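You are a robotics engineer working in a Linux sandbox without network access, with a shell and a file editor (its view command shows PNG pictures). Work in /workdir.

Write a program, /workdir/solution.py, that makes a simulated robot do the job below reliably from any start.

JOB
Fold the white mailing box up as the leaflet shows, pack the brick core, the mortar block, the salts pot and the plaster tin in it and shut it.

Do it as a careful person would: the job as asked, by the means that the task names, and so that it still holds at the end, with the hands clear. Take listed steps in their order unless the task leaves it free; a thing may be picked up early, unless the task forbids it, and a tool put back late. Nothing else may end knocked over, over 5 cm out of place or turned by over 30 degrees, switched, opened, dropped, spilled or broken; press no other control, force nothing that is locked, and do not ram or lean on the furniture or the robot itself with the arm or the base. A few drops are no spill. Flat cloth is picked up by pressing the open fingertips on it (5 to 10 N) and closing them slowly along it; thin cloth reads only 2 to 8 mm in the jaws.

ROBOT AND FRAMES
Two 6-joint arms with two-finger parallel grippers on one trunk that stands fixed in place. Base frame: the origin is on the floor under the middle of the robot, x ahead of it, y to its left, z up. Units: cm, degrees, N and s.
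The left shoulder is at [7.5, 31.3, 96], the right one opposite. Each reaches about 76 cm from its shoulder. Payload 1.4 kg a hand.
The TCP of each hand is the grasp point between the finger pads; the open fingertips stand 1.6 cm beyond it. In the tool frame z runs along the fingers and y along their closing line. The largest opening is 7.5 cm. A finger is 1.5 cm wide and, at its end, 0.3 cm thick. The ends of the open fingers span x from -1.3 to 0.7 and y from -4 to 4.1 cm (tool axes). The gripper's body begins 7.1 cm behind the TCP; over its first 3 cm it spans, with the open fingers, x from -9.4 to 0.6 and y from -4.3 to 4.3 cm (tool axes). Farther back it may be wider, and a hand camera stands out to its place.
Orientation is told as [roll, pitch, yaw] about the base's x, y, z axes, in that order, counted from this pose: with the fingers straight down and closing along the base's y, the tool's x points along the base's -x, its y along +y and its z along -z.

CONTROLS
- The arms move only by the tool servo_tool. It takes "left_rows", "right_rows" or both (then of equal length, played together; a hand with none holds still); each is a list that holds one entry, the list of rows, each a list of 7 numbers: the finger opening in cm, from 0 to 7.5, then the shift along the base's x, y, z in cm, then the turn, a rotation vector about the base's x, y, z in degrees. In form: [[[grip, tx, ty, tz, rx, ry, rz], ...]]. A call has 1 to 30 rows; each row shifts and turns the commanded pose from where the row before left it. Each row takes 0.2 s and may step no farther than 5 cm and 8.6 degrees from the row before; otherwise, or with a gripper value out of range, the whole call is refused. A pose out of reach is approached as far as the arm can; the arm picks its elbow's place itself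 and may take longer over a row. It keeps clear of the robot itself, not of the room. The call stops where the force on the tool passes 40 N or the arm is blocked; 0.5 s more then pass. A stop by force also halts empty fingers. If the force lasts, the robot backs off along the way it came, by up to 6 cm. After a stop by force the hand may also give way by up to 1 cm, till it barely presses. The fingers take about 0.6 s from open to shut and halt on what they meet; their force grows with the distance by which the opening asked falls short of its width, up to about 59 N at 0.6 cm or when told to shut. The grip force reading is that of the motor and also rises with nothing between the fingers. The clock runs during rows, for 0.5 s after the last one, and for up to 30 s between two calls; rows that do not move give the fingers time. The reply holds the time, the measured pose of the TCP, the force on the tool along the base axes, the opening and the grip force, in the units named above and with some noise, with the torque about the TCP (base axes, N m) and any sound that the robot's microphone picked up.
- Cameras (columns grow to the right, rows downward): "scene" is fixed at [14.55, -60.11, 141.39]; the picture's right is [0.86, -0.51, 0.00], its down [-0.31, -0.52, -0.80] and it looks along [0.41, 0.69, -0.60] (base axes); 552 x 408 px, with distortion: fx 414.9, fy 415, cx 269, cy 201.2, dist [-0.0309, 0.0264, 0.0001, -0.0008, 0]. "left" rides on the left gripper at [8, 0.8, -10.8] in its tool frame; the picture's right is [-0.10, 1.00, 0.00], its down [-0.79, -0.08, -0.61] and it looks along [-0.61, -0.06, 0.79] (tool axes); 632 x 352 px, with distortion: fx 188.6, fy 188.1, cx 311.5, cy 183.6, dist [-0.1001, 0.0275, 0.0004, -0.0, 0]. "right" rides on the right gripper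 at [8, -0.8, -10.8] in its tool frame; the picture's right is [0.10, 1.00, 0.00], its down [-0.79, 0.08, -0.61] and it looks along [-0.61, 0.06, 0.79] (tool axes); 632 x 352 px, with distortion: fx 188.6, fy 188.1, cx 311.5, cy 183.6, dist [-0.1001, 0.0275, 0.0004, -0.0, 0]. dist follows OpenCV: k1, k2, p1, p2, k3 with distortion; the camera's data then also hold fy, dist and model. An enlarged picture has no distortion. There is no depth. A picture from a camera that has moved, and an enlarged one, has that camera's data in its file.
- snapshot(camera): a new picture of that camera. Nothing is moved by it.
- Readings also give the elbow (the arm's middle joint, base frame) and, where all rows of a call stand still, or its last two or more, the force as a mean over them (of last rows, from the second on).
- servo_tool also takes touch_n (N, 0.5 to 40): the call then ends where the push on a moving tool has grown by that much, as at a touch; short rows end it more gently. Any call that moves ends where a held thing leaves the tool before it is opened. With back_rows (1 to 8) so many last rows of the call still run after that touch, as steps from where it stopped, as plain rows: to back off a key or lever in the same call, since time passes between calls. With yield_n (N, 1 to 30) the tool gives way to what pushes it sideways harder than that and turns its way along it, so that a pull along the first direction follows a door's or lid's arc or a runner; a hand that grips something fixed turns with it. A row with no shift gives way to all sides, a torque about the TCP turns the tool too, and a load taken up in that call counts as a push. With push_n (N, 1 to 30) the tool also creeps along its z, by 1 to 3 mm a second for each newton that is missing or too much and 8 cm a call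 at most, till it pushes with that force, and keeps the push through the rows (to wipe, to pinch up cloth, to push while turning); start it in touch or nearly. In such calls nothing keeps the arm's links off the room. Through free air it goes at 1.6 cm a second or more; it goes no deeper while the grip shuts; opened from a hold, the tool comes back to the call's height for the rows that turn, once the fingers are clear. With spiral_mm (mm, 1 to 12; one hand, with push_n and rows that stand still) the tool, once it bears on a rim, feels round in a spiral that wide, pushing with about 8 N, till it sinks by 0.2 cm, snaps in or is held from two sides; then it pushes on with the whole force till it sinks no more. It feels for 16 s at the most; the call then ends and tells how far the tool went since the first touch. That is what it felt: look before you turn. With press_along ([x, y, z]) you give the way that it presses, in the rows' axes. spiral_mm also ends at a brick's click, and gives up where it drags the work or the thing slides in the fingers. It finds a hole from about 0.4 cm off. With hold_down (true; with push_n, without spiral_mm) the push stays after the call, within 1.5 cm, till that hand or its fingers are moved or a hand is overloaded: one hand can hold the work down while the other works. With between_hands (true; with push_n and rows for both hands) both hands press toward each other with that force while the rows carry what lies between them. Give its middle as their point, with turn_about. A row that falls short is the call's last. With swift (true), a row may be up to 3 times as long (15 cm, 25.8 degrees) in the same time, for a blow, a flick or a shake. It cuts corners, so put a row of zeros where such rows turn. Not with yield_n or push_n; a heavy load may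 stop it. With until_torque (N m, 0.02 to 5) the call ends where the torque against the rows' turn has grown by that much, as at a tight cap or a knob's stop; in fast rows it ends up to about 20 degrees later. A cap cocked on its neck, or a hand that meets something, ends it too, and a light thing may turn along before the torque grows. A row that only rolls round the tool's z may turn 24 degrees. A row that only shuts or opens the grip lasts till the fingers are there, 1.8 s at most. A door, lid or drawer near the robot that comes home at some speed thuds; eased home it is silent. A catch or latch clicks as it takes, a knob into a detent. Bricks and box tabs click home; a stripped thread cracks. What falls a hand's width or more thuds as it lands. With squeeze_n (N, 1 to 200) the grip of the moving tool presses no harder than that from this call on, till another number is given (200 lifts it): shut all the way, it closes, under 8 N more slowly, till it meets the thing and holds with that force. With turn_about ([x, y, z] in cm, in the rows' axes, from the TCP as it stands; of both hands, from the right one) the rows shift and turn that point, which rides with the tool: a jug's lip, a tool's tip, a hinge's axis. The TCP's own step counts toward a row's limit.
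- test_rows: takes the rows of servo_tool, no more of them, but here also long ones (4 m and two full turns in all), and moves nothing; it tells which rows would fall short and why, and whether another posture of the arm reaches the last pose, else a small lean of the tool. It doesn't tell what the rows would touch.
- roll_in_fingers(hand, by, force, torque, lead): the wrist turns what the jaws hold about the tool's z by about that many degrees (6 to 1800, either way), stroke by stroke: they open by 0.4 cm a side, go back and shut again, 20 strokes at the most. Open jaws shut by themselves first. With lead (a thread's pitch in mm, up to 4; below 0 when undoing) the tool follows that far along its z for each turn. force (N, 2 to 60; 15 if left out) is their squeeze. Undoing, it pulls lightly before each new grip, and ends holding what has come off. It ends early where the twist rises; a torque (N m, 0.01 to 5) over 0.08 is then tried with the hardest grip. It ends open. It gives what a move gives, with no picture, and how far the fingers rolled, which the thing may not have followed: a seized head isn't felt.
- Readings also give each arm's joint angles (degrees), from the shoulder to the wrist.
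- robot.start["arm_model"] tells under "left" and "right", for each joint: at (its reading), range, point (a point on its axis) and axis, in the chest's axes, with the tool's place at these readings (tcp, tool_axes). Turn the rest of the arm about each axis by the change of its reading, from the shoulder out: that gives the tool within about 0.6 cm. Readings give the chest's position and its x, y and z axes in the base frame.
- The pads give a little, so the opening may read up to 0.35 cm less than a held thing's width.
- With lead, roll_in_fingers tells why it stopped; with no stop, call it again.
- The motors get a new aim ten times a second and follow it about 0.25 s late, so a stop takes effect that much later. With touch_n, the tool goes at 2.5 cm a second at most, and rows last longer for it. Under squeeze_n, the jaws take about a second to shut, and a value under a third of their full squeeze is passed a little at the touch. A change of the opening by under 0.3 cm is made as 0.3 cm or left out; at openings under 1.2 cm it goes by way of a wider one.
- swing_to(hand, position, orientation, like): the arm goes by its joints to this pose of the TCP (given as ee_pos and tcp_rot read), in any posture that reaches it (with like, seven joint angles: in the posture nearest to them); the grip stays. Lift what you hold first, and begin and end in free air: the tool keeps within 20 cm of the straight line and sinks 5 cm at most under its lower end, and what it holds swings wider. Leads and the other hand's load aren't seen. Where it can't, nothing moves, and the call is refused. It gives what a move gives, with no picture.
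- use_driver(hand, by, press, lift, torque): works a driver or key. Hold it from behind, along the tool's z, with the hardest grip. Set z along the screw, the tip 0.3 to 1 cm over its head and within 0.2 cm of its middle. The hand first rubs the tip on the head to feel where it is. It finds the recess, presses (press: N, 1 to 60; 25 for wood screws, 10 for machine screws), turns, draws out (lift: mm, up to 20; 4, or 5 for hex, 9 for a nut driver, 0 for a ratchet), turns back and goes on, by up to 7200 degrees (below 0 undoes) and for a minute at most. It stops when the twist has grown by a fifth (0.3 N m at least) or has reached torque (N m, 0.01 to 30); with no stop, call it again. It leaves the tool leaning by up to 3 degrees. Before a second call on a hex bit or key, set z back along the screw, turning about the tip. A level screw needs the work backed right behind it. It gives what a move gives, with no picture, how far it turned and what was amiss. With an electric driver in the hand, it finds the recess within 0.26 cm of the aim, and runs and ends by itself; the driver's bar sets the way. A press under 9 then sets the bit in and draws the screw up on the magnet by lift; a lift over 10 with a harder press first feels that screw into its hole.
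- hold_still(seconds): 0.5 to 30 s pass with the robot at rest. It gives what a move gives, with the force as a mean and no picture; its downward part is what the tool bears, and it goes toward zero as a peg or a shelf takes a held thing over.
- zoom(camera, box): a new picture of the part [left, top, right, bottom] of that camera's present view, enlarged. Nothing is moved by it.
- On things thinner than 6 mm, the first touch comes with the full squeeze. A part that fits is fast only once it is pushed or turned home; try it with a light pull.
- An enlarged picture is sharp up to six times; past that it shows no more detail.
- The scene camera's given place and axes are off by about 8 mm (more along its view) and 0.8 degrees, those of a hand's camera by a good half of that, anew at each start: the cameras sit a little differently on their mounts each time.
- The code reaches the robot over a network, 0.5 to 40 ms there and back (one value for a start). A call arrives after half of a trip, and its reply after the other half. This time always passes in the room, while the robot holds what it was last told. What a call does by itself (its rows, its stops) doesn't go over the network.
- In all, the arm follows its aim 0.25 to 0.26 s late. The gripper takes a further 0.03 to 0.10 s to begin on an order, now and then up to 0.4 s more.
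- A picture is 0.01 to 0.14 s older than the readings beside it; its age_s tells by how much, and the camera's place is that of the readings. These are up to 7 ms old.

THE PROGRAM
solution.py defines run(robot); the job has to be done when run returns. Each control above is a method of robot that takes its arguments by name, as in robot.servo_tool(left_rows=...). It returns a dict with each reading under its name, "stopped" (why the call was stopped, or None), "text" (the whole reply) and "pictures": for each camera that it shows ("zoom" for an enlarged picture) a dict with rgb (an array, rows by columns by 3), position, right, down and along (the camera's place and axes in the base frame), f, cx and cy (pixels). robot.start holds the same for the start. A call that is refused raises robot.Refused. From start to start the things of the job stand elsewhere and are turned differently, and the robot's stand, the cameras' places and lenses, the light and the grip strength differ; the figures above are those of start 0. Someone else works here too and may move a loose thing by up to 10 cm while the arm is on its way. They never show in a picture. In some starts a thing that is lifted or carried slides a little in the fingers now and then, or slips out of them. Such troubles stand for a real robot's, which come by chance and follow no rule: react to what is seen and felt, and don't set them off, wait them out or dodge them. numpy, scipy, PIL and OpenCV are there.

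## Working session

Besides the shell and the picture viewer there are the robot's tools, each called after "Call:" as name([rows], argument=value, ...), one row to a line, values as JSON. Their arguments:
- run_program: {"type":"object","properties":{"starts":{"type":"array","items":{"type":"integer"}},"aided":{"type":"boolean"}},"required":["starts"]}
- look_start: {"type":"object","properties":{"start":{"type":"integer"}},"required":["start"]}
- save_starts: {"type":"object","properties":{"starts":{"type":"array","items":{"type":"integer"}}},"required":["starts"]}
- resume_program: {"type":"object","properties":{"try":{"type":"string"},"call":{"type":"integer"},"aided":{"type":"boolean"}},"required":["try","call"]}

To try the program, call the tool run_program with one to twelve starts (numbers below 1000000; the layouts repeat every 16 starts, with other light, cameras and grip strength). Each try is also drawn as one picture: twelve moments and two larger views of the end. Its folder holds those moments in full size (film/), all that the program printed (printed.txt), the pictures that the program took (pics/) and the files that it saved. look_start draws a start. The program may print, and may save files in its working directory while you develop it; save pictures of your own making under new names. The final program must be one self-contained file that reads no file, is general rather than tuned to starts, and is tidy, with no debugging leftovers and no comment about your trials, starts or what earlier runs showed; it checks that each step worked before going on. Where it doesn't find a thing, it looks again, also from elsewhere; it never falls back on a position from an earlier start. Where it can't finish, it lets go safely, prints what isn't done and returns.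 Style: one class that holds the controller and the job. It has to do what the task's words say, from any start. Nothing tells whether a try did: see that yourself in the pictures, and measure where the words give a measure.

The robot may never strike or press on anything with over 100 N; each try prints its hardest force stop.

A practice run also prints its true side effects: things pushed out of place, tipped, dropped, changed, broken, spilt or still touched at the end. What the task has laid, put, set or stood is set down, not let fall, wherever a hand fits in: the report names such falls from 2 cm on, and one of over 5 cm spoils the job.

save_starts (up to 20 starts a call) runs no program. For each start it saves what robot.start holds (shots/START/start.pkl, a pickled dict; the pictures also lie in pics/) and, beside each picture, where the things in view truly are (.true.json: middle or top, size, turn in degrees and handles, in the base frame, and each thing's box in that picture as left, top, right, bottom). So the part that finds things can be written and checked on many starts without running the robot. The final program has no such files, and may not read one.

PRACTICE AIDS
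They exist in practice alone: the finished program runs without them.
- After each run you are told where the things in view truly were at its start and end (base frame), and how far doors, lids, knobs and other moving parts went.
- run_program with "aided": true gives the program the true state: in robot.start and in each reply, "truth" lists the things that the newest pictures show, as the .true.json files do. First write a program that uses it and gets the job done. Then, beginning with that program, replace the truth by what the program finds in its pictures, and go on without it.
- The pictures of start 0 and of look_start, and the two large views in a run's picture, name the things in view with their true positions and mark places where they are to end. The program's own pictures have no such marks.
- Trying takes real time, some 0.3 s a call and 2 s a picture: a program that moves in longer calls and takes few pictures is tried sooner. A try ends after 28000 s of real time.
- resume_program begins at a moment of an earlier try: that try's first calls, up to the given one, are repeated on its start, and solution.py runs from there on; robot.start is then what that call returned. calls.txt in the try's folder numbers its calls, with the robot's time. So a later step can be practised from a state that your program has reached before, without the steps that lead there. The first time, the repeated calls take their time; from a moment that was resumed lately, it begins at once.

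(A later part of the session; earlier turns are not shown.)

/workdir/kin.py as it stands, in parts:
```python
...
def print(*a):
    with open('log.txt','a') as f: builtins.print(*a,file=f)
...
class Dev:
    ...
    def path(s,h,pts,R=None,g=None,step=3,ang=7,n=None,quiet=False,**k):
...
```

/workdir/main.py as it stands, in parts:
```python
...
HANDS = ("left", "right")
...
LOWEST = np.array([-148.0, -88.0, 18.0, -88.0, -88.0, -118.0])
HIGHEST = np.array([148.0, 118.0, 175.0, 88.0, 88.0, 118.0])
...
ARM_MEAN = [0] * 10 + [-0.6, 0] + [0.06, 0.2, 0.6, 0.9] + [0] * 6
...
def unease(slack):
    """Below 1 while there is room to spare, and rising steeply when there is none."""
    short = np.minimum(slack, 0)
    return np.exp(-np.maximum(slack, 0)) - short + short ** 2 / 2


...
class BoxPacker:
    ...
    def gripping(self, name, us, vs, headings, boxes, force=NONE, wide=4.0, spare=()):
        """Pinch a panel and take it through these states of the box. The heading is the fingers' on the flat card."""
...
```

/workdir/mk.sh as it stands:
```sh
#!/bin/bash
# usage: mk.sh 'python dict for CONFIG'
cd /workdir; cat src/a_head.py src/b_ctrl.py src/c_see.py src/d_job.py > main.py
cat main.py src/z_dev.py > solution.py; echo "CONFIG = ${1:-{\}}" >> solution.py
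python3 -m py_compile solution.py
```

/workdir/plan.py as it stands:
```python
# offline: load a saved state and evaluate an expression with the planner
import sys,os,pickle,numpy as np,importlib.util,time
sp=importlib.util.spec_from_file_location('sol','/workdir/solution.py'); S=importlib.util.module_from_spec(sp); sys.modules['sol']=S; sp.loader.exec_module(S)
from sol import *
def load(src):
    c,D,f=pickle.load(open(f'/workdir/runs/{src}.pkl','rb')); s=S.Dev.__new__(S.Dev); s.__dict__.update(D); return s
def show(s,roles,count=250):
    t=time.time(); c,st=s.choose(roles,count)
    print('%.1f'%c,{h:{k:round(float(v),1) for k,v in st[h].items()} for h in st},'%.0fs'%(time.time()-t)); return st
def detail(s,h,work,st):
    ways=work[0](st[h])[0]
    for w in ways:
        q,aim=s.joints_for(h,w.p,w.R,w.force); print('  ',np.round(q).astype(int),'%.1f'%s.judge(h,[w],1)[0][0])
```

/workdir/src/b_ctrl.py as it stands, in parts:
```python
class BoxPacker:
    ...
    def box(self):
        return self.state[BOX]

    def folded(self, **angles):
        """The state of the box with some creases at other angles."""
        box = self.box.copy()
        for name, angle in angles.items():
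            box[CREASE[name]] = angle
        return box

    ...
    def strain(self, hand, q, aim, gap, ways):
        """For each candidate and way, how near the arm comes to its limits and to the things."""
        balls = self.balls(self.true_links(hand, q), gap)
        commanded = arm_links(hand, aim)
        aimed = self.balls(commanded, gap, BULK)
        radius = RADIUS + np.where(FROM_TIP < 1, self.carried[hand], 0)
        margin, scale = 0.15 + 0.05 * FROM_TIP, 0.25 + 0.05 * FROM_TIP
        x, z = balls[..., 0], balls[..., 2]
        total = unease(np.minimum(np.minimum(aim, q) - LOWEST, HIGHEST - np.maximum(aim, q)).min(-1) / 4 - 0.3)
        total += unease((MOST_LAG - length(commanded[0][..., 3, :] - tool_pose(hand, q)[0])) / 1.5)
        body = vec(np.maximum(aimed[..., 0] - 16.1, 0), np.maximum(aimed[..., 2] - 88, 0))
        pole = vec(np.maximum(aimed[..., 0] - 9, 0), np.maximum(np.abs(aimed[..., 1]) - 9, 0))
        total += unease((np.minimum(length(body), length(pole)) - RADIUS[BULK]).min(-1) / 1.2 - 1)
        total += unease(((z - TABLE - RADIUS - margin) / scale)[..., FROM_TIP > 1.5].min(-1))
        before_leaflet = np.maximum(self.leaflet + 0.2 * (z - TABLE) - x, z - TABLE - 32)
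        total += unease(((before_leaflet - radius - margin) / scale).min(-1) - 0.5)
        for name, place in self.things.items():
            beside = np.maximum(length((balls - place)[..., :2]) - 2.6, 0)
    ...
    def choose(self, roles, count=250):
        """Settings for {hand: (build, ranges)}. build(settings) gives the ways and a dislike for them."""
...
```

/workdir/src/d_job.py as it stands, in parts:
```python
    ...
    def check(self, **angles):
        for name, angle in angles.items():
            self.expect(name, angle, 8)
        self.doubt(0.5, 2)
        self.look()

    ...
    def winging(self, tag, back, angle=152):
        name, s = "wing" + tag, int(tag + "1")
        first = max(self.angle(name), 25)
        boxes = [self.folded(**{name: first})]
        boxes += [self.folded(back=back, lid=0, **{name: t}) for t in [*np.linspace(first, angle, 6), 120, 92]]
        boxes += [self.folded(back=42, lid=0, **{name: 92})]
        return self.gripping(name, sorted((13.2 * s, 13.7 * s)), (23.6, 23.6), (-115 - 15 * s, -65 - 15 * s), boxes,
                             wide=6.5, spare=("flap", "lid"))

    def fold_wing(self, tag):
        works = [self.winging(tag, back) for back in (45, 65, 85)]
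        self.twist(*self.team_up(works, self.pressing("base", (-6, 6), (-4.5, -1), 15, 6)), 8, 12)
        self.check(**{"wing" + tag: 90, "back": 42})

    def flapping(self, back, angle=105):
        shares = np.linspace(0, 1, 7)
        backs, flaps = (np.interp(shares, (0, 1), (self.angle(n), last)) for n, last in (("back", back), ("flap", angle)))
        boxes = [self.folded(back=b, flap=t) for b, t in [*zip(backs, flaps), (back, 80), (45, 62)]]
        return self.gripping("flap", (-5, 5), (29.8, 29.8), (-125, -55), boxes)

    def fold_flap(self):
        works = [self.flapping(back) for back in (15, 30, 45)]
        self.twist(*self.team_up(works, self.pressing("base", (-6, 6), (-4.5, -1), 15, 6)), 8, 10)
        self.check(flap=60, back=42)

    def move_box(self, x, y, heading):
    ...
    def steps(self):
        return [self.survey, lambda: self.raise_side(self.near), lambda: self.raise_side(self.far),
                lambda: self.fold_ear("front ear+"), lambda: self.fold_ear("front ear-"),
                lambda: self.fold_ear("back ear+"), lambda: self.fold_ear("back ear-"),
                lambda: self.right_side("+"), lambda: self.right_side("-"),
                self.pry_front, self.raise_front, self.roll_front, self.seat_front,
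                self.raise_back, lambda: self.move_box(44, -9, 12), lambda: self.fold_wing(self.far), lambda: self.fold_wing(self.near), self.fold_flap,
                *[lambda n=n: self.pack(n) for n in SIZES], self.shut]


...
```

Call:
resume_program(try="046_start12", call=447, aided=true)

```text
start 12: the program ran to its end; ended at 752 s after 46 calls; force stops 0; side effects: lab box is still touched; picture: runs/049_start12/film.png
truly, at the start (base frame, cm): white mailing box middle [44.7, -0.7, 74.1], turned 23.0 degrees; brick core middle [41.2, 47.7, 75.4], turned -167.0 degrees; white mailing box inside top [44.7, -0.5, 74.3], turned 23.0 degrees; mortar block middle [61.8, 45.7, 75.4], turned 29.0 degrees; salts pot middle [58.8, -26.2, 75.5], turned 160.0 degrees; plaster tin middle [33.2, -27.1, 75.3], turned -158.0 degrees; white mailing box left side middle [32.8, -5.7, 74.1], turned to 0.0 degrees (shut 90.0, open 0.0); white mailing box left front ear middle [36.8, -15.1, 74.1], turned to -0.0 degrees (shut 90.0, open 0.0); white mailing box left back ear middle [28.9, 3.8, 74.1], turned to 0.0 degrees (shut 90.0, open 0.0); white mailing box front wall middle [48.8, -10.3, 74.1], turned to -0.0 degrees (shut 90.0, open 0.0); white mailing box wall top middle [50.0, -13.1, 74.1], turned to -0.0 degrees (shut 90.0, open 0.0); white mailing box left lid wing middle [25.9, 13.8, 74.1], turned to 0.0 degrees (shut 90.0, open 0.0); white mailing box lid middle [36.9, 18.1, 74.1], turned to 0.0 degrees (shut 90.0, open 0.0); white mailing box inner wall middle [51.1, -15.9, 74.1], turned to -0.0 degrees (shut 90.0, open 0.0); white mailing box lid flap middle [33.2, 26.8, 74.1], turned to 0.0 degrees (shut 90.0, open 0.0); white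 mailing box back wall middle [40.7, 9.0, 74.1], turned to -0.0 degrees (shut 90.0, open 0.0)
truly, at the end (base frame, cm): white mailing box middle [43.8, -9.8, 74.1], turned 12.0 degrees; brick core middle [41.2, 47.7, 75.4], turned -167.0 degrees; white mailing box inside top [43.7, -9.6, 74.3], turned 12.0 degrees; mortar block middle [61.8, 45.7, 75.4], turned 29.0 degrees; salts pot middle [58.8, -26.2, 75.5], turned 160.0 degrees; white mailing box inner wall middle [45.2, -16.6, 76.9], turned to 89.5 degrees (shut 90.0, open 0.0); white mailing box left side middle [33.9, -11.9, 76.9], turned to 91.4 degrees (shut 90.0, open 0.0); white mailing box front wall middle [45.3, -17.3, 76.9], turned to 89.5 degrees (shut 90.0, open 0.0); white mailing box wall top middle [45.3, -17.0, 79.7], turned to 89.7 degrees (shut 90.0, open 0.0); white mailing box left back ear middle [35.3, -4.0, 76.8], turned to 88.1 degrees (shut 90.0, open 0.0); white mailing box lid flap middle [38.3, 16.2, 85.5], turned to -1.4 degrees (shut 90.0, open 0.0); white mailing box left lid wing middle [28.4, 6.2, 80.9], turned to 0.4 degrees (shut 90.0, open 0.0); white mailing box back wall middle [41.7, 0.0, 75.6], turned to 31.3 degrees (shut 90.0, open 0.0); white mailing box right side middle [53.7, -7.7, 76.9], turned to 89.5 degrees (shut 90.0, open 0.0); white mailing box right back ear middle [49.4, -1.2, 76.9], turned to 90.6 degrees (shut 90.0, open 0.0); white mailing box lid middle [40.0, 8.3, 80.7], turned to -0.2 degrees (shut 90.0, open 0.0)
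truly, parts that move: white mailing box left side turns from 90 (shut) to 0 (open) degrees: 0 at the start, 0 to 91.4 on the way, 91.4 at the end; white mailing box left front ear turns from 90 (shut) to 0 (open) degrees: -0 at the start, -0 to -0 on the way, -0 at the end; white mailing box left back ear turns from 90 (shut) to 0 (open) degrees: 0 at the start, 0 to 88.1 on the way, 88.1 at the end; white mailing box front wall turns from 90 (shut) to 0 (open) degrees: -0 at the start, -0 to 89.6 on the way, 89.5 at the end; white mailing box wall top turns from 90 (shut) to 0 (open) degrees: -0 at the start, -0 to 90.9 on the way, 89.7 at the end; white mailing box left lid wing turns from 90 (shut) to 0 (open) degrees: 0 at the start, 0 to 0.4 on the way, 0.4 at the end; white mailing box lid turns from 90 (shut) to 0 (open) degrees: 0 at the start, -1.1 to 5.1 on the way, -0.2 at the end; white mailing box inner wall turns from 90 (shut) to 0 (open) degrees: -0 at the start, -0 to 89.6 on the way, 89.5 at the end
```

```bash
cd /workdir && cat runs/049_start12/log.txt
```

```text
== 14 <lambda> call 447
  plan right 0.1
 c453 r z2.5 -0.1 0.0 -0.2 F 0.1 -0.1 0.2 g 3.86 | back=31 front=90 inner=89 be-=88 fe-=90 s-=91 be+=91 fe+=90 s+=90 top=91 at=44.8,-0.3,21/0
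 c456 r z2.6 0.0 0.0 -0.1 F 0.0 -0.1 -0.1 | at=45.0,-1.0,21/0
 c457 r z2.6 -0.2 -0.2 -0.0 F 0.0 0.3 0.8 | at=43.7,-9.9,12/0
== 15 <lambda> call 461
  plan left 3.7 {left:{u:13.5 v:23.6 heading:-90.7 flip:-0.8} right:{u:1.1 v:-3.2 heading:102.8 lean:-10.3 tip:0.0}}
 c464 r z0.1 -0.3 -0.0 0.2 F -0.7 -0.2 -15.2 g 6.05 | 
 c469 l z8.6 0.2 0.1 -0.7 F -2.0 1.3 -0.6 g 6.4 | 
 c474 l z9.3 0.5 -0.1 0.1 F -1.8 1.4 -0.7 | w+=25 at=43.7,-9.8,12/0
 c475 l z12.2 0.5 0.1 -0.3 F -1.8 1.0 -0.9 | back=42
 c476 l z13.3 0.4 0.0 -0.1 F -1.4 0.8 -1.7 | w+=49
 c477 l z13.8 0.3 -0.0 -0.1 F -0.3 0.0 -2.9 | back=40 lid=4 w+=74
 c478 l z13.9 0.1 -0.1 -0.0 F 1.0 -1.2 -3.8 | w+=99
 c479 l z13.4 -0.1 -0.0 -0.1 F 2.1 -2.3 -4.9 | w+=124
 c480 l z12.5 -0.2 0.2 -0.1 F 3.8 -5.0 -7.3 | flap=-14 w+=148 at=43.8,-9.8,12/0
 c481 held -0.2 0.2 -0.2 
 c482 l z13.6 0.2 -0.0 0.0 F 0.3 -0.9 -3.6 | flap=-2 w+=92
 c483 l | back=31 w+=89
 c486 look 356/843 44.2 -9.6 12.2  | OFF back=43(31)
== 16 <lambda> call 486
 c487 r | lid=0
  plan left 5.3 {left:{u:-13.7 v:23.6 heading:-97.0 flip:0.5} right:{u:-3.1 v:-1.4 heading:68.5 lean:-4.0 tip:0.0}}
 c490 r z0.0 -0.3 -0.2 0.1 F -0.6 -0.3 -15.7 g 6.05 | 
   ## left hand out of reach, approached as far as the arm can: row 11 (row 11: joint 6 at its end (1 is at the shoulder); short by 1.0 cm and 2.0 degrees)
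   ## left hand out of reach, approached as far as the arm can: row 1 (row 1: joint 6 at its end (1 is at the shoulder); short by 1.8 cm and 0.0 degrees)
^^^^^^^^^^^^^^^^^^^
  File "solution.py", line 1389, in send
    try: return super().send(aims, **k)
                ~~~~~~~~~~~~^^^^^^^^^^^
  File "solution.py", line 419, in send
    raise Setback("the arm stopped: " + (stopped or "out of reach"))
<run_path>.Setback: the arm stopped: out of reach

== end call 493 back=31 front=90 inner=90 be-=88 fe-=90 s-=91 flap=-1 be+=91 fe+=90 w+=89 s+=90 top=90 at=43.8,-9.8,12/0
```

```bash
cd /workdir && python3 - <<'E'
s=open('src/b_ctrl.py').read()
s=s.replace("""        total = unease(np.minimum(np.minimum(aim, q) - LOWEST, HIGHEST - np.maximum(aim, q)).min(-1) / 4 - 0.3)
""","""        play = np.minimum(np.minimum(aim, q) - LOWEST, HIGHEST - np.maximum(aim, q)).min(-1)
        total = unease(play / 4 - 0.3) + 4 * np.clip(1.5 - play, 0, 3)
""")
open('src/b_ctrl.py','w').write(s)
s=open('src/d_job.py').read()
s=s.replace("boxes += [self.folded(back=back, lid=0, **{name: t}) for t in [*np.linspace(first, angle, 6), 120, 92]]","boxes += [self.folded(back=back, lid=0, flap=min(0, 120 - t), **{name: t})\n                  for t in [*np.linspace(first, angle, 6), 120, 92]]")
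open('src/d_job.py','w').write(s)
E
./mk.sh "{'resume':'046_start12/state14','until':18,'cheat':True}"
cat > /tmp/w.py <<'E'
import sys; sys.path.insert(0,'/workdir')
from plan import *
s=load('049_start12/state15'); s.things={}; s.leaflet=70
s.state[:44]=ARM_MEAN*2
for h in HANDS: s.holding[h]=False
for x,y in ((44,-9),(44,0),(40,-14)):
  for yaw in (-30,-15,0,15,30):
    s.box[[0,1,5]]=x,y,yaw
    out=[]
    for tag in '+-':
        for back in (35,60,85):
            out.append(min((s.choose({h:s.winging(tag,back)},60)[0],h[0]) for h in (HANDS if back>70 else ('left',))))
    print(x,y,yaw,' '.join('%5.1f%s'%o for o in out),flush=True)
E
time python3 /tmp/w.py
```

```text
44 -9 -30 219.8l 213.7l 213.6l  40.9l  29.7l  56.1l
44 -9 -15  59.2l  68.4l  78.5l  16.6l  54.8l  84.4l
44 -9 0  29.7l  23.8l  51.2l   1.7l   2.0l  39.1l
44 -9 15   1.3l   1.6l  31.8l   6.1l   6.1l  14.1l
44 -9 30   0.9l   1.1l  20.0l   6.6l   6.6l  20.4l
44 0 -30 262.3l 257.5l 257.4l  72.0l  23.7l  55.4l
44 0 -15 101.3l 100.4l 100.2l   6.0l  35.5l  46.8l
44 0 0  40.3l  39.7l  33.1l  16.8l  31.3l  74.6l
44 0 15  16.8l   2.2l  19.3l  22.3l  22.2l  25.3l
44 0 30   0.9l   1.0l   3.1l   9.0l   8.3l  22.1l
40 -14 -30 143.3l 141.1l 141.4l  11.8l  40.2l  61.3l
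40 -14 -15  52.9l  40.2l  73.9l  20.5l  37.0l  67.0l
40 -14 0  16.1l  16.2l  47.5l   4.9l   5.2l  22.8l
40 -14 15   1.0l   1.4l  30.3l   6.3l   6.2l  20.5l
40 -14 30   0.9l   1.0l  18.6l  12.7l  12.7l  17.3l
real	0m32.677s
user	0m31.683s
sys	0m1.099s
```

```bash
cd /workdir && cat > /tmp/w.py <<'E'
import sys; sys.path.insert(0,'/workdir')
from plan import *
s=load('049_start12/state15'); s.things={}; s.leaflet=70
s.state[:44]=ARM_MEAN*2
for h in HANDS: s.holding[h]=False
def winging(self, tag, back, angle=152, first=25):
    name, sg = "wing" + tag, int(tag + "1")
    boxes = [self.folded(**{name: first})]
    boxes += [self.folded(back=back, lid=0, flap=min(0, 120 - t), **{name: t}) for t in [*np.linspace(first, angle, 6), 120, 92]]
    boxes += [self.folded(back=35, lid=0, **{name: 92})]
    return self.gripping(name, sorted((12.8 * sg, 13.7 * sg)), (23.6, 24.2), (-135 - 15 * sg, -45 - 15 * sg), boxes, wide=6.5, spare=("flap", "lid"))
for (x,y,yaw),tag in (((44,-9,30),'-'),((44,-9,0),'+'),((44,-9,0),'-'),((44,-9,30),'+')):
    s.box[[0,1,5]]=x,y,yaw
    w=winging(s,tag,35); st=show(s,{'left':w}); detail(s,'left',w,st)
for x,y in ((44,-9),(48,-4),(50,-12),(52,2)):
  for yaw in (0,15,30,45,60,75):
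    s.box[[0,1,5]]=x,y,yaw
    out=[]
    for tag in '+-':
        for back in (35,60):
            out.append(min((s.choose({h:winging(s,tag,back)},60)[0],h[0]) for h in ('left',)))
    print(x,y,yaw,' '.join('%5.1f%s'%o for o in out),flush=True)
E
time python3 /tmp/w.py
```

```text
6.5 {'left': {'u': -12.8, 'v': 23.7, 'heading': -80.5, 'flip': 0.5}} 1s
   [-88 -26 172 -18  31  47] 6.4
   [-78   5 168 -48  23  54] 6.3
   [-78   5 168 -48  23  54] 6.3
   [-76  -2 160 -27  20  54] 5.9
   [-67  -7 153 -15  11  34] 1.7
   [-57  -8 149  -8   0  16] 1.0
   [-46  -6 147  -7 -12  -2] 2.6
   [-36  -2 147 -10 -23 -19] 4.3
   [-28   4 151 -18 -32 -39] 3.2
   [-39  -3 147  -8 -20 -15] 4.1
   [-50  -7 147  -7  -8   5] 2.0
   [-50  -7 147  -7  -8   5] 2.0
   [-50  -7 147  -7  -8   5] 1.9
   [-48 -26 148  12  -9   6] 0.1
29.7 {'left': {'u': 13.2, 'v': 23.7, 'heading': -92.7, 'flip': -0.5}} 1s
   [  2  81   1 106 -60  34] 29.7
   [ -4  84   6  88 -60  22] 21.8
   [ -4  84   6  88 -60  22] 21.8
   [ -6  81   5  89 -54  19] 22.4
   [ -8  78  12  81 -53  40] 16.7
   [ -9  57  52  59 -52  61] 0.1
   [-10  45  73  47 -51  84] 0.2
   [-10  38  89  37 -52 108] 2.0
   [ -8  35 100  29 -53 135] 29.6
   [-10  39  85  39 -51 102] 1.6
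   [-10  49  66  51 -52  76] 0.1
   [-10  49  66  51 -52  76] 0.1
   [-10  49  66  51 -52  76] 0.1
   [ -4  48  58  68 -52  85] 0.0
1.6 {'left': {'u': -12.8, 'v': 23.9, 'heading': -64.7, 'flip': 0.8}} 1s
   [-14 -36 171   2 -36 114] 1.6
   [-27  -3 171 -37 -27 103] 1.2
   [-27  -3 171 -37 -27 103] 1.3
   [-33 -11 166 -21 -19 102] 0.9
   [-34  -8 147   5 -18  82] 0.2
   [-30   3 128  26 -23  67] 0.2
   [-25  18 109  44 -30  54] 0.2
   [-19  33  91  59 -37  43] 0.2
   [-14  47  78  72 -45  33] 1.2
   [-21  29  96  55 -35  46] 0.2
   [-27  13 116  37 -27  58] 0.2
   [-27  13 116  37 -27  58] 0.2
   [-27  13 116  37 -27  58] 0.0
   [-21   7 109  53 -28  64] 0.0
0.6 {'left': {'u': 13.7, 'v': 24.2, 'heading': -119.6, 'flip': -0.1}} 1s
   [  7  51  67  75 -52  23] 0.1
   [  0  50  78  57 -53  13] 0.0
   [  0  50  78  57 -53  13] 0.0
   [ -2  50  72  62 -48   8] 0.0
   [ -9  40  79  55 -36  19] 0.0
   [-17  28  92  44 -23  29] 0.0
   [-26  16 109  28 -10  40] 0.0
   [-35   8 128   9   3  54] 0.0
   [-41   6 147 -19  13  73] 0.6
   [-33  10 123  14   0  50] 0.0
   [-23  20 103  34 -14  36] 0.0
   [-23  20 103  34 -14  36] 0.0
   [-23  20 103  34 -14  36] 0.0
   [-20  13  99  47 -15  38] 0.0
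44 -9 0  30.2l  23.7l   1.7l   2.1l
44 -9 15   0.7l   0.8l   6.1l   6.1l
44 -9 30   0.6l   0.7l   6.7l   6.6l
44 -9 45   0.6l   0.7l  12.7l  12.7l
44 -9 60   1.6l   0.7l  13.5l  13.5l
44 -9 75   4.4l   1.4l  17.2l  13.7l
48 -4 0  49.5l  34.6l  19.8l  27.2l
48 -4 15   3.9l   3.4l   4.3l   5.0l
48 -4 30   0.6l   0.8l   6.1l   6.1l
48 -4 45   0.6l   0.7l   8.5l   7.4l
48 -4 60   0.7l   0.6l  13.0l  12.9l
48 -4 75   1.0l   0.8l  13.5l  13.5l
50 -12 0  35.7l  30.9l   0.9l  16.6l
50 -12 15   0.7l   1.8l   0.7l   0.8l
50 -12 30   0.7l   0.7l   5.8l   5.8l
50 -12 45   0.7l   0.7l   8.7l   7.1l
50 -12 60   0.8l   0.7l  13.5l  13.5l
50 -12 75   1.7l   1.0l  15.4l  14.3l
52 2 0  64.5l  77.4l  16.0l  54.6l
52 2 15  29.2l  22.3l   1.2l   1.6l
52 2 30   0.7l   0.9l   3.0l   3.0l
52 2 45   0.6l   0.7l   6.1l   6.0l
52 2 60   0.6l   0.6l   9.8l   9.8l
52 2 75   0.6l   0.6l  12.8l  12.8l
real	0m26.231s
user	0m26.215s
sys	0m0.148s
```

```bash
cd /workdir && python3 - <<'E'
s=open('src/d_job.py').read()
s=s.replace("self.move_box(44, -9, 12)","self.move_box(49, -11, 17)").replace("self.fold_flap,\n","self.fold_flap, lambda: self.move_box(44, -4, 15),\n")
s=s.replace("sorted((13.2 * s, 13.7 * s)), (23.6, 23.6), (-115 - 15 * s, -65 - 15 * s), boxes,","sorted((13.1 * s, 13.6 * s)), (23.4, 23.9), (-125 - 15 * s, -55 - 15 * s), boxes,")
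s=s.replace('boxes += [self.folded(back=42, lid=0, **{name: 92})]','boxes += [self.folded(back=35, lid=0, **{name: 92})]').replace("for back in (45, 65, 85)]","for back in (35, 55)]").replace('"back": 42})','"back": 32})')
s=s.replace("(back, 80), (45, 62)]]","(back, 80), (35, 62)]]").replace("self.check(flap=60, back=42)","self.check(flap=60, back=32)")
open('src/d_job.py','w').write(s)
E
./mk.sh "{'resume':'046_start12/state14','until':23,'cheat':True}"
```

```text
(no output)
```

Call:
resume_program(try="046_start12", call=447, aided=true)

```text
start 12: the program ran to its end; ended at 972 s after 177 calls; force stops 0; side effects: none; picture: runs/050_start12/film.png
truly, at the start (base frame, cm): white mailing box middle [44.7, -0.7, 74.1], turned 23.0 degrees; brick core middle [41.2, 47.7, 75.4], turned -167.0 degrees; white mailing box inside top [44.7, -0.5, 74.3], turned 23.0 degrees; mortar block middle [61.8, 45.7, 75.4], turned 29.0 degrees; salts pot middle [58.8, -26.2, 75.5], turned 160.0 degrees; plaster tin middle [33.2, -27.1, 75.3], turned -158.0 degrees; white mailing box left side middle [32.8, -5.7, 74.1], turned to 0.0 degrees (shut 90.0, open 0.0); white mailing box left front ear middle [36.8, -15.1, 74.1], turned to -0.0 degrees (shut 90.0, open 0.0); white mailing box left back ear middle [28.9, 3.8, 74.1], turned to 0.0 degrees (shut 90.0, open 0.0); white mailing box front wall middle [48.8, -10.3, 74.1], turned to -0.0 degrees (shut 90.0, open 0.0); white mailing box wall top middle [50.0, -13.1, 74.1], turned to -0.0 degrees (shut 90.0, open 0.0); white mailing box left lid wing middle [25.9, 13.8, 74.1], turned to 0.0 degrees (shut 90.0, open 0.0); white mailing box lid middle [36.9, 18.1, 74.1], turned to 0.0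 degrees (shut 90.0, open 0.0); white mailing box inner wall middle [51.1, -15.9, 74.1], turned to -0.0 degrees (shut 90.0, open 0.0); white mailing box lid flap middle [33.2, 26.8, 74.1], turned to 0.0 degrees (shut 90.0, open 0.0); white mailing box back wall middle [40.7, 9.0, 74.1], turned to -0.0 degrees (shut 90.0, open 0.0)
truly, at the end (base frame, cm): white mailing box middle [43.9, -6.1, 74.1], turned 17.0 degrees; brick core middle [44.6, -1.5, 75.7], turned 177.0 degrees; white mailing box inside top [43.8, -5.9, 74.3], turned 17.0 degrees; mortar block middle [41.7, -8.0, 75.7], turned 29.0 degrees; salts pot middle [49.3, -6.1, 75.8], turned 163.0 degrees; plaster tin middle [36.8, -4.7, 75.6], turned -151.0 degrees; white mailing box left back ear middle [34.8, -0.9, 76.9], turned to 85.2 degrees (shut 90.0, open 0.0); white mailing box left side middle [34.2, -9.0, 76.9], turned to 89.9 degrees (shut 90.0, open 0.0); white mailing box back wall middle [40.9, 3.7, 75.1], turned to 20.9 degrees (shut 90.0, open 0.0); white mailing box wall top middle [46.0, -13.1, 79.7], turned to 88.9 degrees (shut 90.0, open 0.0); white mailing box inner wall middle [45.9, -12.7, 77.0], turned to 90.3 degrees (shut 90.0, open 0.0); white mailing box front wall middle [46.1, -13.4, 76.9], turned to 89.5 degrees (shut 90.0, open 0.0); white mailing box right back ear middle [48.7, 3.0, 76.9], turned to 90.5 degrees (shut 90.0, open 0.0); white mailing box left lid wing middle [29.0, 9.4, 80.7], turned to 89.7 degrees (shut 90.0, open 0.0); white mailing box lid middle [38.2, 12.6, 78.6], turned to -0.7 degrees (shut 90.0, open 0.0); white mailing box right side middle [53.6, -3.1, 76.9], turned to 89.4 degrees (shut 90.0, open 0.0)
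truly, parts that move: white mailing box left side turns from 90 (shut) to 0 (open) degrees: 0 at the start, 0 to 91.4 on the way, 89.9 at the end; white mailing box left front ear turns from 90 (shut) to 0 (open) degrees: -0 at the start, -0 to 89.6 on the way, 89.6 at the end; white mailing box left back ear turns from 90 (shut) to 0 (open) degrees: 0 at the start, 0 to 87.8 on the way, 85.2 at the end; white mailing box front wall turns from 90 (shut) to 0 (open) degrees: -0 at the start, -0 to 89.8 on the way, 89.5 at the end; white mailing box wall top turns from 90 (shut) to 0 (open) degrees: -0 at the start, -0 to 90.9 on the way, 88.9 at the end; white mailing box left lid wing turns from 90 (shut) to 0 (open) degrees: 0 at the start, 0 to 150.4 on the way, 89.7 at the end; white mailing box lid turns from 90 (shut) to 0 (open) degrees: 0 at the start, -1 to 4.8 on the way, -0.7 at the end; white mailing box inner wall turns from 90 (shut) to 0 (open) degrees: -0 at the start, -0 to 90.6 on the way, 90.3 at the end
```

```bash
cd /workdir && cat runs/050_start12/log.txt
```

```text
== 14 <lambda> call 447
  plan right 0.1
 c453 r z2.5 -0.1 0.0 -0.1 F 0.3 -0.1 -0.5 g 3.86 | back=31 front=90 inner=89 be-=88 fe-=90 s-=91 be+=91 fe+=90 s+=90 top=91 at=44.8,-0.3,21/0
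 c458 r z2.7 -0.1 -0.0 0.1 F 0.0 0.0 0.1 | at=45.1,-1.0,21/0
 c459 r z2.8 -0.2 -0.1 0.1 F 0.1 -0.0 0.2 | at=48.8,-11.8,17/0
== 15 <lambda> call 463
  plan left 1.4
 c466 r z0.1 -0.5 -0.0 0.3 F -0.8 -0.2 -14.2 g 5.99 | 
 c471 l z8.8 -0.1 0.1 -0.6 F -1.7 1.8 -0.0 g 6.59 | 
 c476 l z9.4 0.5 -0.1 -0.1 F -1.7 1.4 -0.3 | w+=25
 c477 l z10.6 0.5 -0.0 -0.2 F -1.5 1.2 -0.3 | back=35
 c478 l z11.5 0.4 0.1 -0.2 F -1.3 0.4 -2.6 | back=32 lid=2 w+=48
 c479 l z12.3 0.3 0.0 -0.1 F -0.3 -0.3 -3.4 | w+=74
 c480 l z12.3 0.0 0.1 -0.2 F 1.0 -1.6 -4.3 | back=30 lid=4 w+=99
 c481 l z11.8 -0.1 0.1 -0.1 F 2.7 -3.7 -5.6 | w+=124 at=48.9,-11.8,16/0
 c482 l z10.6 -0.1 0.1 -0.2 F 4.1 -5.5 -6.0 | flap=-10 w+=148
 c483 held -0.1 0.1 -0.2 
 c484 l z12.3 0.3 0.0 -0.2 F -0.2 -0.4 -2.9 | flap=-1 w+=92
 c485 l | w+=89
 c488 look 770/923 49.4 -11.2 17.6  | OFF w+=80(89)
== 16 <lambda> call 488
 c489 r | lid=-1
  plan left 1.9
 c492 r z0.0 -0.4 -0.2 0.2 F -0.7 0.0 -14.0 g 6.02 | 
 c497 l z8.8 0.3 0.0 -0.7 F 2.8 -7.1 -7.1 g 6.48 | 
 c502 l z9.0 0.3 0.1 -0.4 F 2.0 -6.1 -6.3 | w-=25 at=48.9,-11.7,16/0
 c503 l z10.1 0.2 0.1 -0.6 F 1.9 -5.3 -6.6 | back=32
 c504 l z11.1 0.3 0.2 -0.6 F 1.2 -4.6 -6.3 | w-=50 lid=1
 c505 l z11.6 0.2 0.3 -0.7 F 0.2 -2.8 -4.8 | w-=76 lid=3
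 c506 l z11.6 0.1 0.2 -0.7 F -0.1 -1.8 -4.0 | w-=102
 c507 l z11.1 -0.1 0.2 -0.7 F -0.6 0.6 -1.4 | w-=126
 c508 l z10.2 -0.0 0.1 -0.6 F -1.1 0.8 -1.3 | w-=150 lid=1 flap=-16
 c509 held -0.1 0.1 -0.6 at=48.9,-11.8,16/0
 c510 l z11.8 0.0 0.1 -0.6 F 0.2 -2.0 -4.4 | w-=94 flap=-6 at=48.9,-11.7,17/0
 c511 l z15.4 0.3 -0.1 -0.7 F -1.1 2.7 -1.0 g 2.51 | w-=90
 c514 look 416/923 49.1 -10.7 17.1  | OFF flap=-1(-6)
== 17 fold_flap call 514
  plan left 0.4
 c518 r z0.2 -0.5 -0.1 0.3 F -0.7 -0.2 -14.6 g 5.99 | 
 c523 l z11.1 0.1 -0.0 -0.7 F -2.6 3.2 -0.8 g 3.94 | 
 c528 l z11.9 0.5 -0.1 0.1 F -2.4 2.8 -1.1 | 
 c529 l z11.5 0.4 -0.1 0.0 F -2.1 1.6 -1.9 | back=29 flap=11
 c530 l z10.9 0.4 -0.1 -0.1 F -1.6 2.1 1.1 | back=24 flap=31
 c531 l z9.8 0.4 -0.1 -0.5 F -1.9 2.4 4.6 | back=20 flap=51
 c532 l z9.0 0.5 -0.3 -0.4 F -1.7 1.2 4.2 | back=17 flap=69
 c533 l z8.0 0.4 -0.5 -0.4 F -1.2 0.7 2.2 | flap=87
 c534 l z6.7 0.4 -0.6 -0.5 F -1.1 0.8 1.5 | flap=106
 c535 held 0.6 -0.5 -0.4 
 c536 l z12.8 0.4 0.2 -1.0 F -2.6 0.5 7.0 | back=29 flap=67
 c537 l | back=23 flap=62
 c540 look 587/739 49.2 -11.4 17.2  | OFF flap=68(62)
== 18 <lambda> call 540
  plan right 0.1
 c546 r z2.7 -0.2 -0.1 0.0 F 0.1 0.2 0.3 g 4.02 | 
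 c551 r z2.8 -0.0 -0.0 0.2 F 0.1 0.0 -0.5 | inner=91 at=49.0,-12.3,17/0
 c552 r z2.8 -0.1 -0.4 0.1 F -0.0 0.6 -0.1 | at=44.1,-5.3,14/0
 c553 r | top=89
== 19 <lambda> call 556
  plan left 0.1
 c562 l z-0.1 0.3 -0.1 -0.5 F -0.4 0.5 2.1 g 7.24 | 
 c568 l z2.6 0.2 -0.1 -0.9 F -0.4 -0.1 2.7 | 
 c570 l z0.2 -0.3 0.2 -0.4 F -0.5 1.0 1.9 | 
 c571 l z0.2 0.0 0.1 -0.5 F -0.9 1.1 4.7 g 5.83 | 
 c572 l z7.9 0.2 0.1 -0.8 F -1.4 1.4 6.6 g 5.83 | 
== 20 <lambda> call 575
  plan left 4.4 {left:{heading:-11.0 lean:-44.2 turn:-0.1 u:-0.1 v:0.2}}
 c580 l z0.2 0.2 0.1 -0.6 F -4.7 -0.7 3.7 g 7.45 | 
 c586 l z2.9 0.1 -0.2 -1.0 F -4.7 -0.4 4.1 | 
 c588 l z1.0 0.2 0.1 0.0 F 0.1 -0.3 -4.8 | 
 c589 l z1.1 0.3 -0.1 -0.0 F -0.2 0.1 -2.3 g 5.35 | back=21 lid=-1 at=44.2,-5.8,16/0
 c590 l z8.4 0.4 0.2 -0.8 F -1.4 0.5 -0.6 g 5.35 | 
== 21 <lambda> call 593
  plan right 0.9
 c599 r z0.6 -0.2 -0.1 0.1 F 0.2 0.2 -0.1 g 7.26 | 
 c602 r z3.2 -0.4 0.2 -0.4 F -0.7 0.1 2.0 | 
 c604 r z0.7 -0.8 -0.2 0.0 F 1.0 0.1 -4.1 | 
 c605 r z0.8 -0.5 -0.1 -0.0 F 0.7 0.2 -0.5 g 5.78 | 
== 22 <lambda> call 609
  plan right 2.4
 c614 r z0.3 -0.5 -0.0 -0.1 F 0.3 -0.0 0.8 g 7.29 | 
 c617 r z3.4 -0.1 -0.1 -0.0 F 0.1 0.2 -0.3 | 
 c619 r z0.8 -0.4 -0.2 0.2 F 0.0 0.1 -2.5 | 
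 c620 r z0.5 -0.3 -0.2 -0.2 F -0.2 0.1 1.8 g 6.64 | be-=85 at=43.9,-6.1,17/0
== end call 624 back=21 front=90 inner=90 be-=85 fe-=90 w-=90 s-=90 lid=-1 flap=62 be+=90 fe+=90 w+=89 s+=89 top=89 at=43.9,-6.1,17/0
```

```bash
cd /workdir && ./mk.sh "{'resume':'050_start12/state23','until':24,'cheat':True}"
```

```text
(no output)
```

Call:
resume_program(try="050_start12", call=624, aided=true)

```text
start 12: the program ran to its end; ended at 1048 s after 61 calls; force stops 0; side effects: none; picture: runs/051_start12/film.png
truly, at the start (base frame, cm): white mailing box middle [44.7, -0.7, 74.1], turned 23.0 degrees; brick core middle [41.2, 47.7, 75.4], turned -167.0 degrees; white mailing box inside top [44.7, -0.5, 74.3], turned 23.0 degrees; mortar block middle [61.8, 45.7, 75.4], turned 29.0 degrees; salts pot middle [58.8, -26.2, 75.5], turned 160.0 degrees; plaster tin middle [33.2, -27.1, 75.3], turned -158.0 degrees; white mailing box left side middle [32.8, -5.7, 74.1], turned to 0.0 degrees (shut 90.0, open 0.0); white mailing box left front ear middle [36.8, -15.1, 74.1], turned to -0.0 degrees (shut 90.0, open 0.0); white mailing box left back ear middle [28.9, 3.8, 74.1], turned to 0.0 degrees (shut 90.0, open 0.0); white mailing box front wall middle [48.8, -10.3, 74.1], turned to -0.0 degrees (shut 90.0, open 0.0); white mailing box wall top middle [50.0, -13.1, 74.1], turned to -0.0 degrees (shut 90.0, open 0.0); white mailing box left lid wing middle [25.9, 13.8, 74.1], turned to 0.0 degrees (shut 90.0, open 0.0); white mailing box lid middle [36.9, 18.1, 74.1], turned to 0.0 degrees (shut 90.0, open 0.0); white mailing box inner wall middle [51.1, -15.9, 74.1], turned to -0.0 degrees (shut 90.0, open 0.0); white mailing box lid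 flap middle [33.2, 26.8, 74.1], turned to 0.0 degrees (shut 90.0, open 0.0); white mailing box back wall middle [40.7, 9.0, 74.1], turned to -0.0 degrees (shut 90.0, open 0.0)
truly, at the end (base frame, cm): white mailing box middle [44.1, -6.9, 74.1], turned 14.0 degrees; brick core middle [45.0, -2.3, 75.7], turned 175.0 degrees; white mailing box inside top [44.1, -6.7, 74.3], turned 14.0 degrees; mortar block middle [41.9, -8.7, 75.7], turned 27.0 degrees; salts pot middle [49.5, -7.1, 75.8], turned 161.0 degrees; plaster tin middle [37.1, -5.2, 75.6], turned -154.0 degrees; white mailing box wall top middle [45.9, -14.0, 79.7], turned to 88.9 degrees (shut 90.0, open 0.0); white mailing box front wall middle [46.0, -14.3, 76.9], turned to 89.5 degrees (shut 90.0, open 0.0); white mailing box inner wall middle [45.8, -13.6, 77.0], turned to 90.3 degrees (shut 90.0, open 0.0); white mailing box right back ear middle [49.3, 2.0, 76.9], turned to 90.5 degrees (shut 90.0, open 0.0); white mailing box right side middle [54.0, -4.3, 76.9], turned to 89.4 degrees (shut 90.0, open 0.0); white mailing box back wall middle [41.5, 3.1, 74.9], turned to 15.2 degrees (shut 90.0, open 0.0); white mailing box left back ear middle [35.3, -1.5, 76.9], turned to 88.3 degrees (shut 90.0, open 0.0); white mailing box right lid wing middle [48.6, 14.7, 79.3], turned to 88.7 degrees (shut 90.0, open 0.0); white mailing box lid middle [39.1, 12.5, 77.2], turned to -2.1 degrees (shut 90.0, open 0.0); white mailing box left side middle [34.3, -9.4, 76.9], turned to 89.9 degrees (shut 90.0, open 0.0)
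truly, parts that move: white mailing box left side turns from 90 (shut) to 0 (open) degrees: 0 at the start, 0 to 91.4 on the way, 89.9 at the end; white mailing box left front ear turns from 90 (shut) to 0 (open) degrees: -0 at the start, -0 to 89.6 on the way, 89.6 at the end; white mailing box left back ear turns from 90 (shut) to 0 (open) degrees: 0 at the start, 0 to 88.4 on the way, 88.3 at the end; white mailing box front wall turns from 90 (shut) to 0 (open) degrees: -0 at the start, -0 to 89.8 on the way, 89.5 at the end; white mailing box wall top turns from 90 (shut) to 0 (open) degrees: -0 at the start, -0 to 90.9 on the way, 88.9 at the end; white mailing box left lid wing turns from 90 (shut) to 0 (open) degrees: 0 at the start, 0 to 150.4 on the way, 89.7 at the end; white mailing box lid turns from 90 (shut) to 0 (open) degrees: 0 at the start, -2.1 to 4.8 on the way, -2.1 at the end; white mailing box inner wall turns from 90 (shut) to 0 (open) degrees: -0 at the start, -0 to 90.6 on the way, 90.3 at the end
```

```bash
cd /workdir && cat runs/051_start12/log.txt
```

```text
== 23 shut call 624
  plan right 8.3 {right:{u:4.0 v:30.6 heading:-1.4 spin:-53.1 first x:5.0 first y:-65.0 last x:49.5 last y:-10.2}}
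 c629 r z9.7 -0.2 -0.1 -0.4 F 1.1 0.5 -0.3 | back=21 front=90 inner=90 be-=85 fe-=90 w-=90 s-=90 flap=62 be+=90 fe+=90 w+=89 s+=89 top=89 at=43.9,-6.1,17/0
 c633 r z9.8 -0.1 -0.0 -0.4 F 0.5 0.2 0.4 | 
 c634 r z9.7 -0.1 -0.2 -0.5 F 0.3 -0.6 0.4 | flap=65
 c635 r z10.1 0.0 -0.5 -0.2 F 0.4 -0.0 1.3 | 
 c636 r z19.1 -0.1 0.1 0.0 F -0.1 -0.7 -0.1 | back=49 be-=87 lid=5 flap=70
 c637 r z19.2 -1.0 0.2 -1.7 F -0.8 -0.2 0.2 | back=15 lid=-2 flap=62
 c638 r z22.8 0.4 0.4 1.5 F -0.4 -0.3 1.0 | 
 c639 r z19.2 -1.4 -0.7 -1.6 F 1.5 0.4 -2.1 | 
 c640 r z22.1 0.9 1.6 2.2 F 1.1 0.4 -0.4 | 
 c641 r z17.7 -1.5 0.1 -1.6 F 4.0 1.1 -4.6 | 
 c642 r z21.0 0.9 0.5 1.3 F 1.4 0.3 -0.3 | 
 c643 r z15.4 -0.8 0.6 -1.5 F -1.0 -0.5 1.0 | 
 c644 r z18.0 1.1 0.9 0.8 F -1.5 -1.1 2.7 | 
 c645 r z16.0 -0.6 0.5 -1.0 F -0.0 -0.7 0.4 | 
 c648 look 228/671 44.1 -5.9 16.2  | OFF lid=22(-2) flap=89(62) back=91(15)
  plan left 0.6
 c653 l z9.5 0.4 0.1 -0.5 F -1.2 1.7 2.0 | 
 c658 l z8.8 0.2 0.0 -0.8 F -1.3 3.0 2.4 | 
 c659 r z15.0 -1.7 1.1 -1.8 F 0.4 0.5 -0.3 | 
 c659 l z8.9 0.1 -0.4 -0.7 F -1.3 2.9 2.9 | 
 c660 r z18.2 0.6 1.2 1.0 F -0.6 -0.5 1.1 | 
 c660 l z9.3 0.2 -0.7 -0.4 F -1.3 3.4 3.4 | 
 c661 r z16.1 -0.8 0.1 -0.7 F 2.4 1.1 -3.3 | 
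 c661 l z9.5 0.3 -0.9 -0.2 F -1.6 4.1 4.0 | 
 c662 r z14.7 0.0 0.7 0.6 F 1.2 0.6 -0.7 | 
 c662 l z9.1 -0.1 -0.5 0.0 F -1.1 2.8 2.4 | 
 c663 r z13.5 -0.2 0.3 -0.4 F 0.9 0.6 -1.8 | 
 c663 l z8.7 -0.1 -0.4 -0.3 F -0.7 2.6 2.1 | 
 c664 r z11.9 -0.1 1.2 0.7 F 0.6 0.2 0.6 | 
 c664 l z8.4 0.2 -0.7 0.1 F -1.1 2.5 1.9 | 
 c665 r z10.7 -0.3 0.7 -0.2 F 0.7 0.1 -0.7 | 
 c665 l z8.1 -0.0 -0.6 -0.2 F -0.7 2.4 1.7 | 
 c666 r z9.5 -0.1 0.9 0.7 F 0.7 0.4 -0.2 | 
 c666 l z7.4 -0.0 -0.5 -0.4 F -0.9 2.7 2.2 | 
 c667 r z8.6 -0.3 0.6 -0.1 F 1.0 0.5 -1.2 | 
 c667 l z7.6 -0.0 -0.5 -0.2 F -0.7 2.2 1.9 | 
 c668 r z7.4 0.1 0.3 0.3 F 0.7 1.0 -0.4 | 
 c668 l z6.5 -0.0 -0.2 -0.8 F -0.8 2.8 2.3 | 
 c669 r z6.9 -0.4 0.4 -0.1 F 1.7 1.4 -1.2 | 
 c669 l z6.9 -0.1 -0.5 -0.4 F -0.6 2.7 2.9 | 
 c670 r z7.1 -0.3 0.5 -0.0 F 1.6 1.1 -0.3 | 
 c670 l z7.6 0.3 -0.8 0.2 F -0.7 1.9 1.7 | 
 c671 r z6.0 -0.0 0.5 0.3 F 0.4 0.8 -0.3 | 
 c671 l z5.6 -0.3 0.3 -1.3 F -0.8 2.9 2.3 | 
 c672 r z5.9 -0.0 0.5 0.3 F 1.0 1.0 -1.2 | 
 c672 l z6.9 -0.0 -0.8 -0.1 F -0.4 2.4 2.8 | 
 c673 r z5.9 -0.0 0.5 0.3 F 0.8 1.1 -1.9 | 
 c673 l z6.8 0.0 -0.7 -0.1 F -0.4 2.5 1.9 | 
 c674 r | at=44.1,-6.9,14/0
 c675 l z3.1 -0.0 0.4 -2.9 F -0.4 1.3 -2.3 | 
 c676 l z3.7 0.1 -0.0 -2.6 F -0.7 1.3 1.6 | 
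 c677 l z4.9 -0.0 -0.8 -1.5 F -0.6 1.7 1.8 | 
 c678 l z4.1 -0.0 0.0 -1.6 F -0.5 2.9 1.3 | 
 c679 l z4.4 -0.2 -0.0 -1.5 F -0.4 2.4 2.4 | 
 c680 l z4.6 -0.0 -0.2 -1.3 F -0.3 2.6 2.5 | 
 c681 held 0.0 -0.2 -1.3 
 c682 l z9.9 0.5 0.1 -0.9 F -1.3 1.7 0.6 | 
 c685 look 693/1173 44.4 -6.6 15.1  | OFF lid=86(-2) back=93(15)
== end call 685 back=15 front=90 inner=90 be-=88 fe-=90 w-=90 s-=90 lid=-2 flap=62 be+=90 fe+=90 w+=89 s+=89 top=89 at=44.1,-6.9,14/0
```

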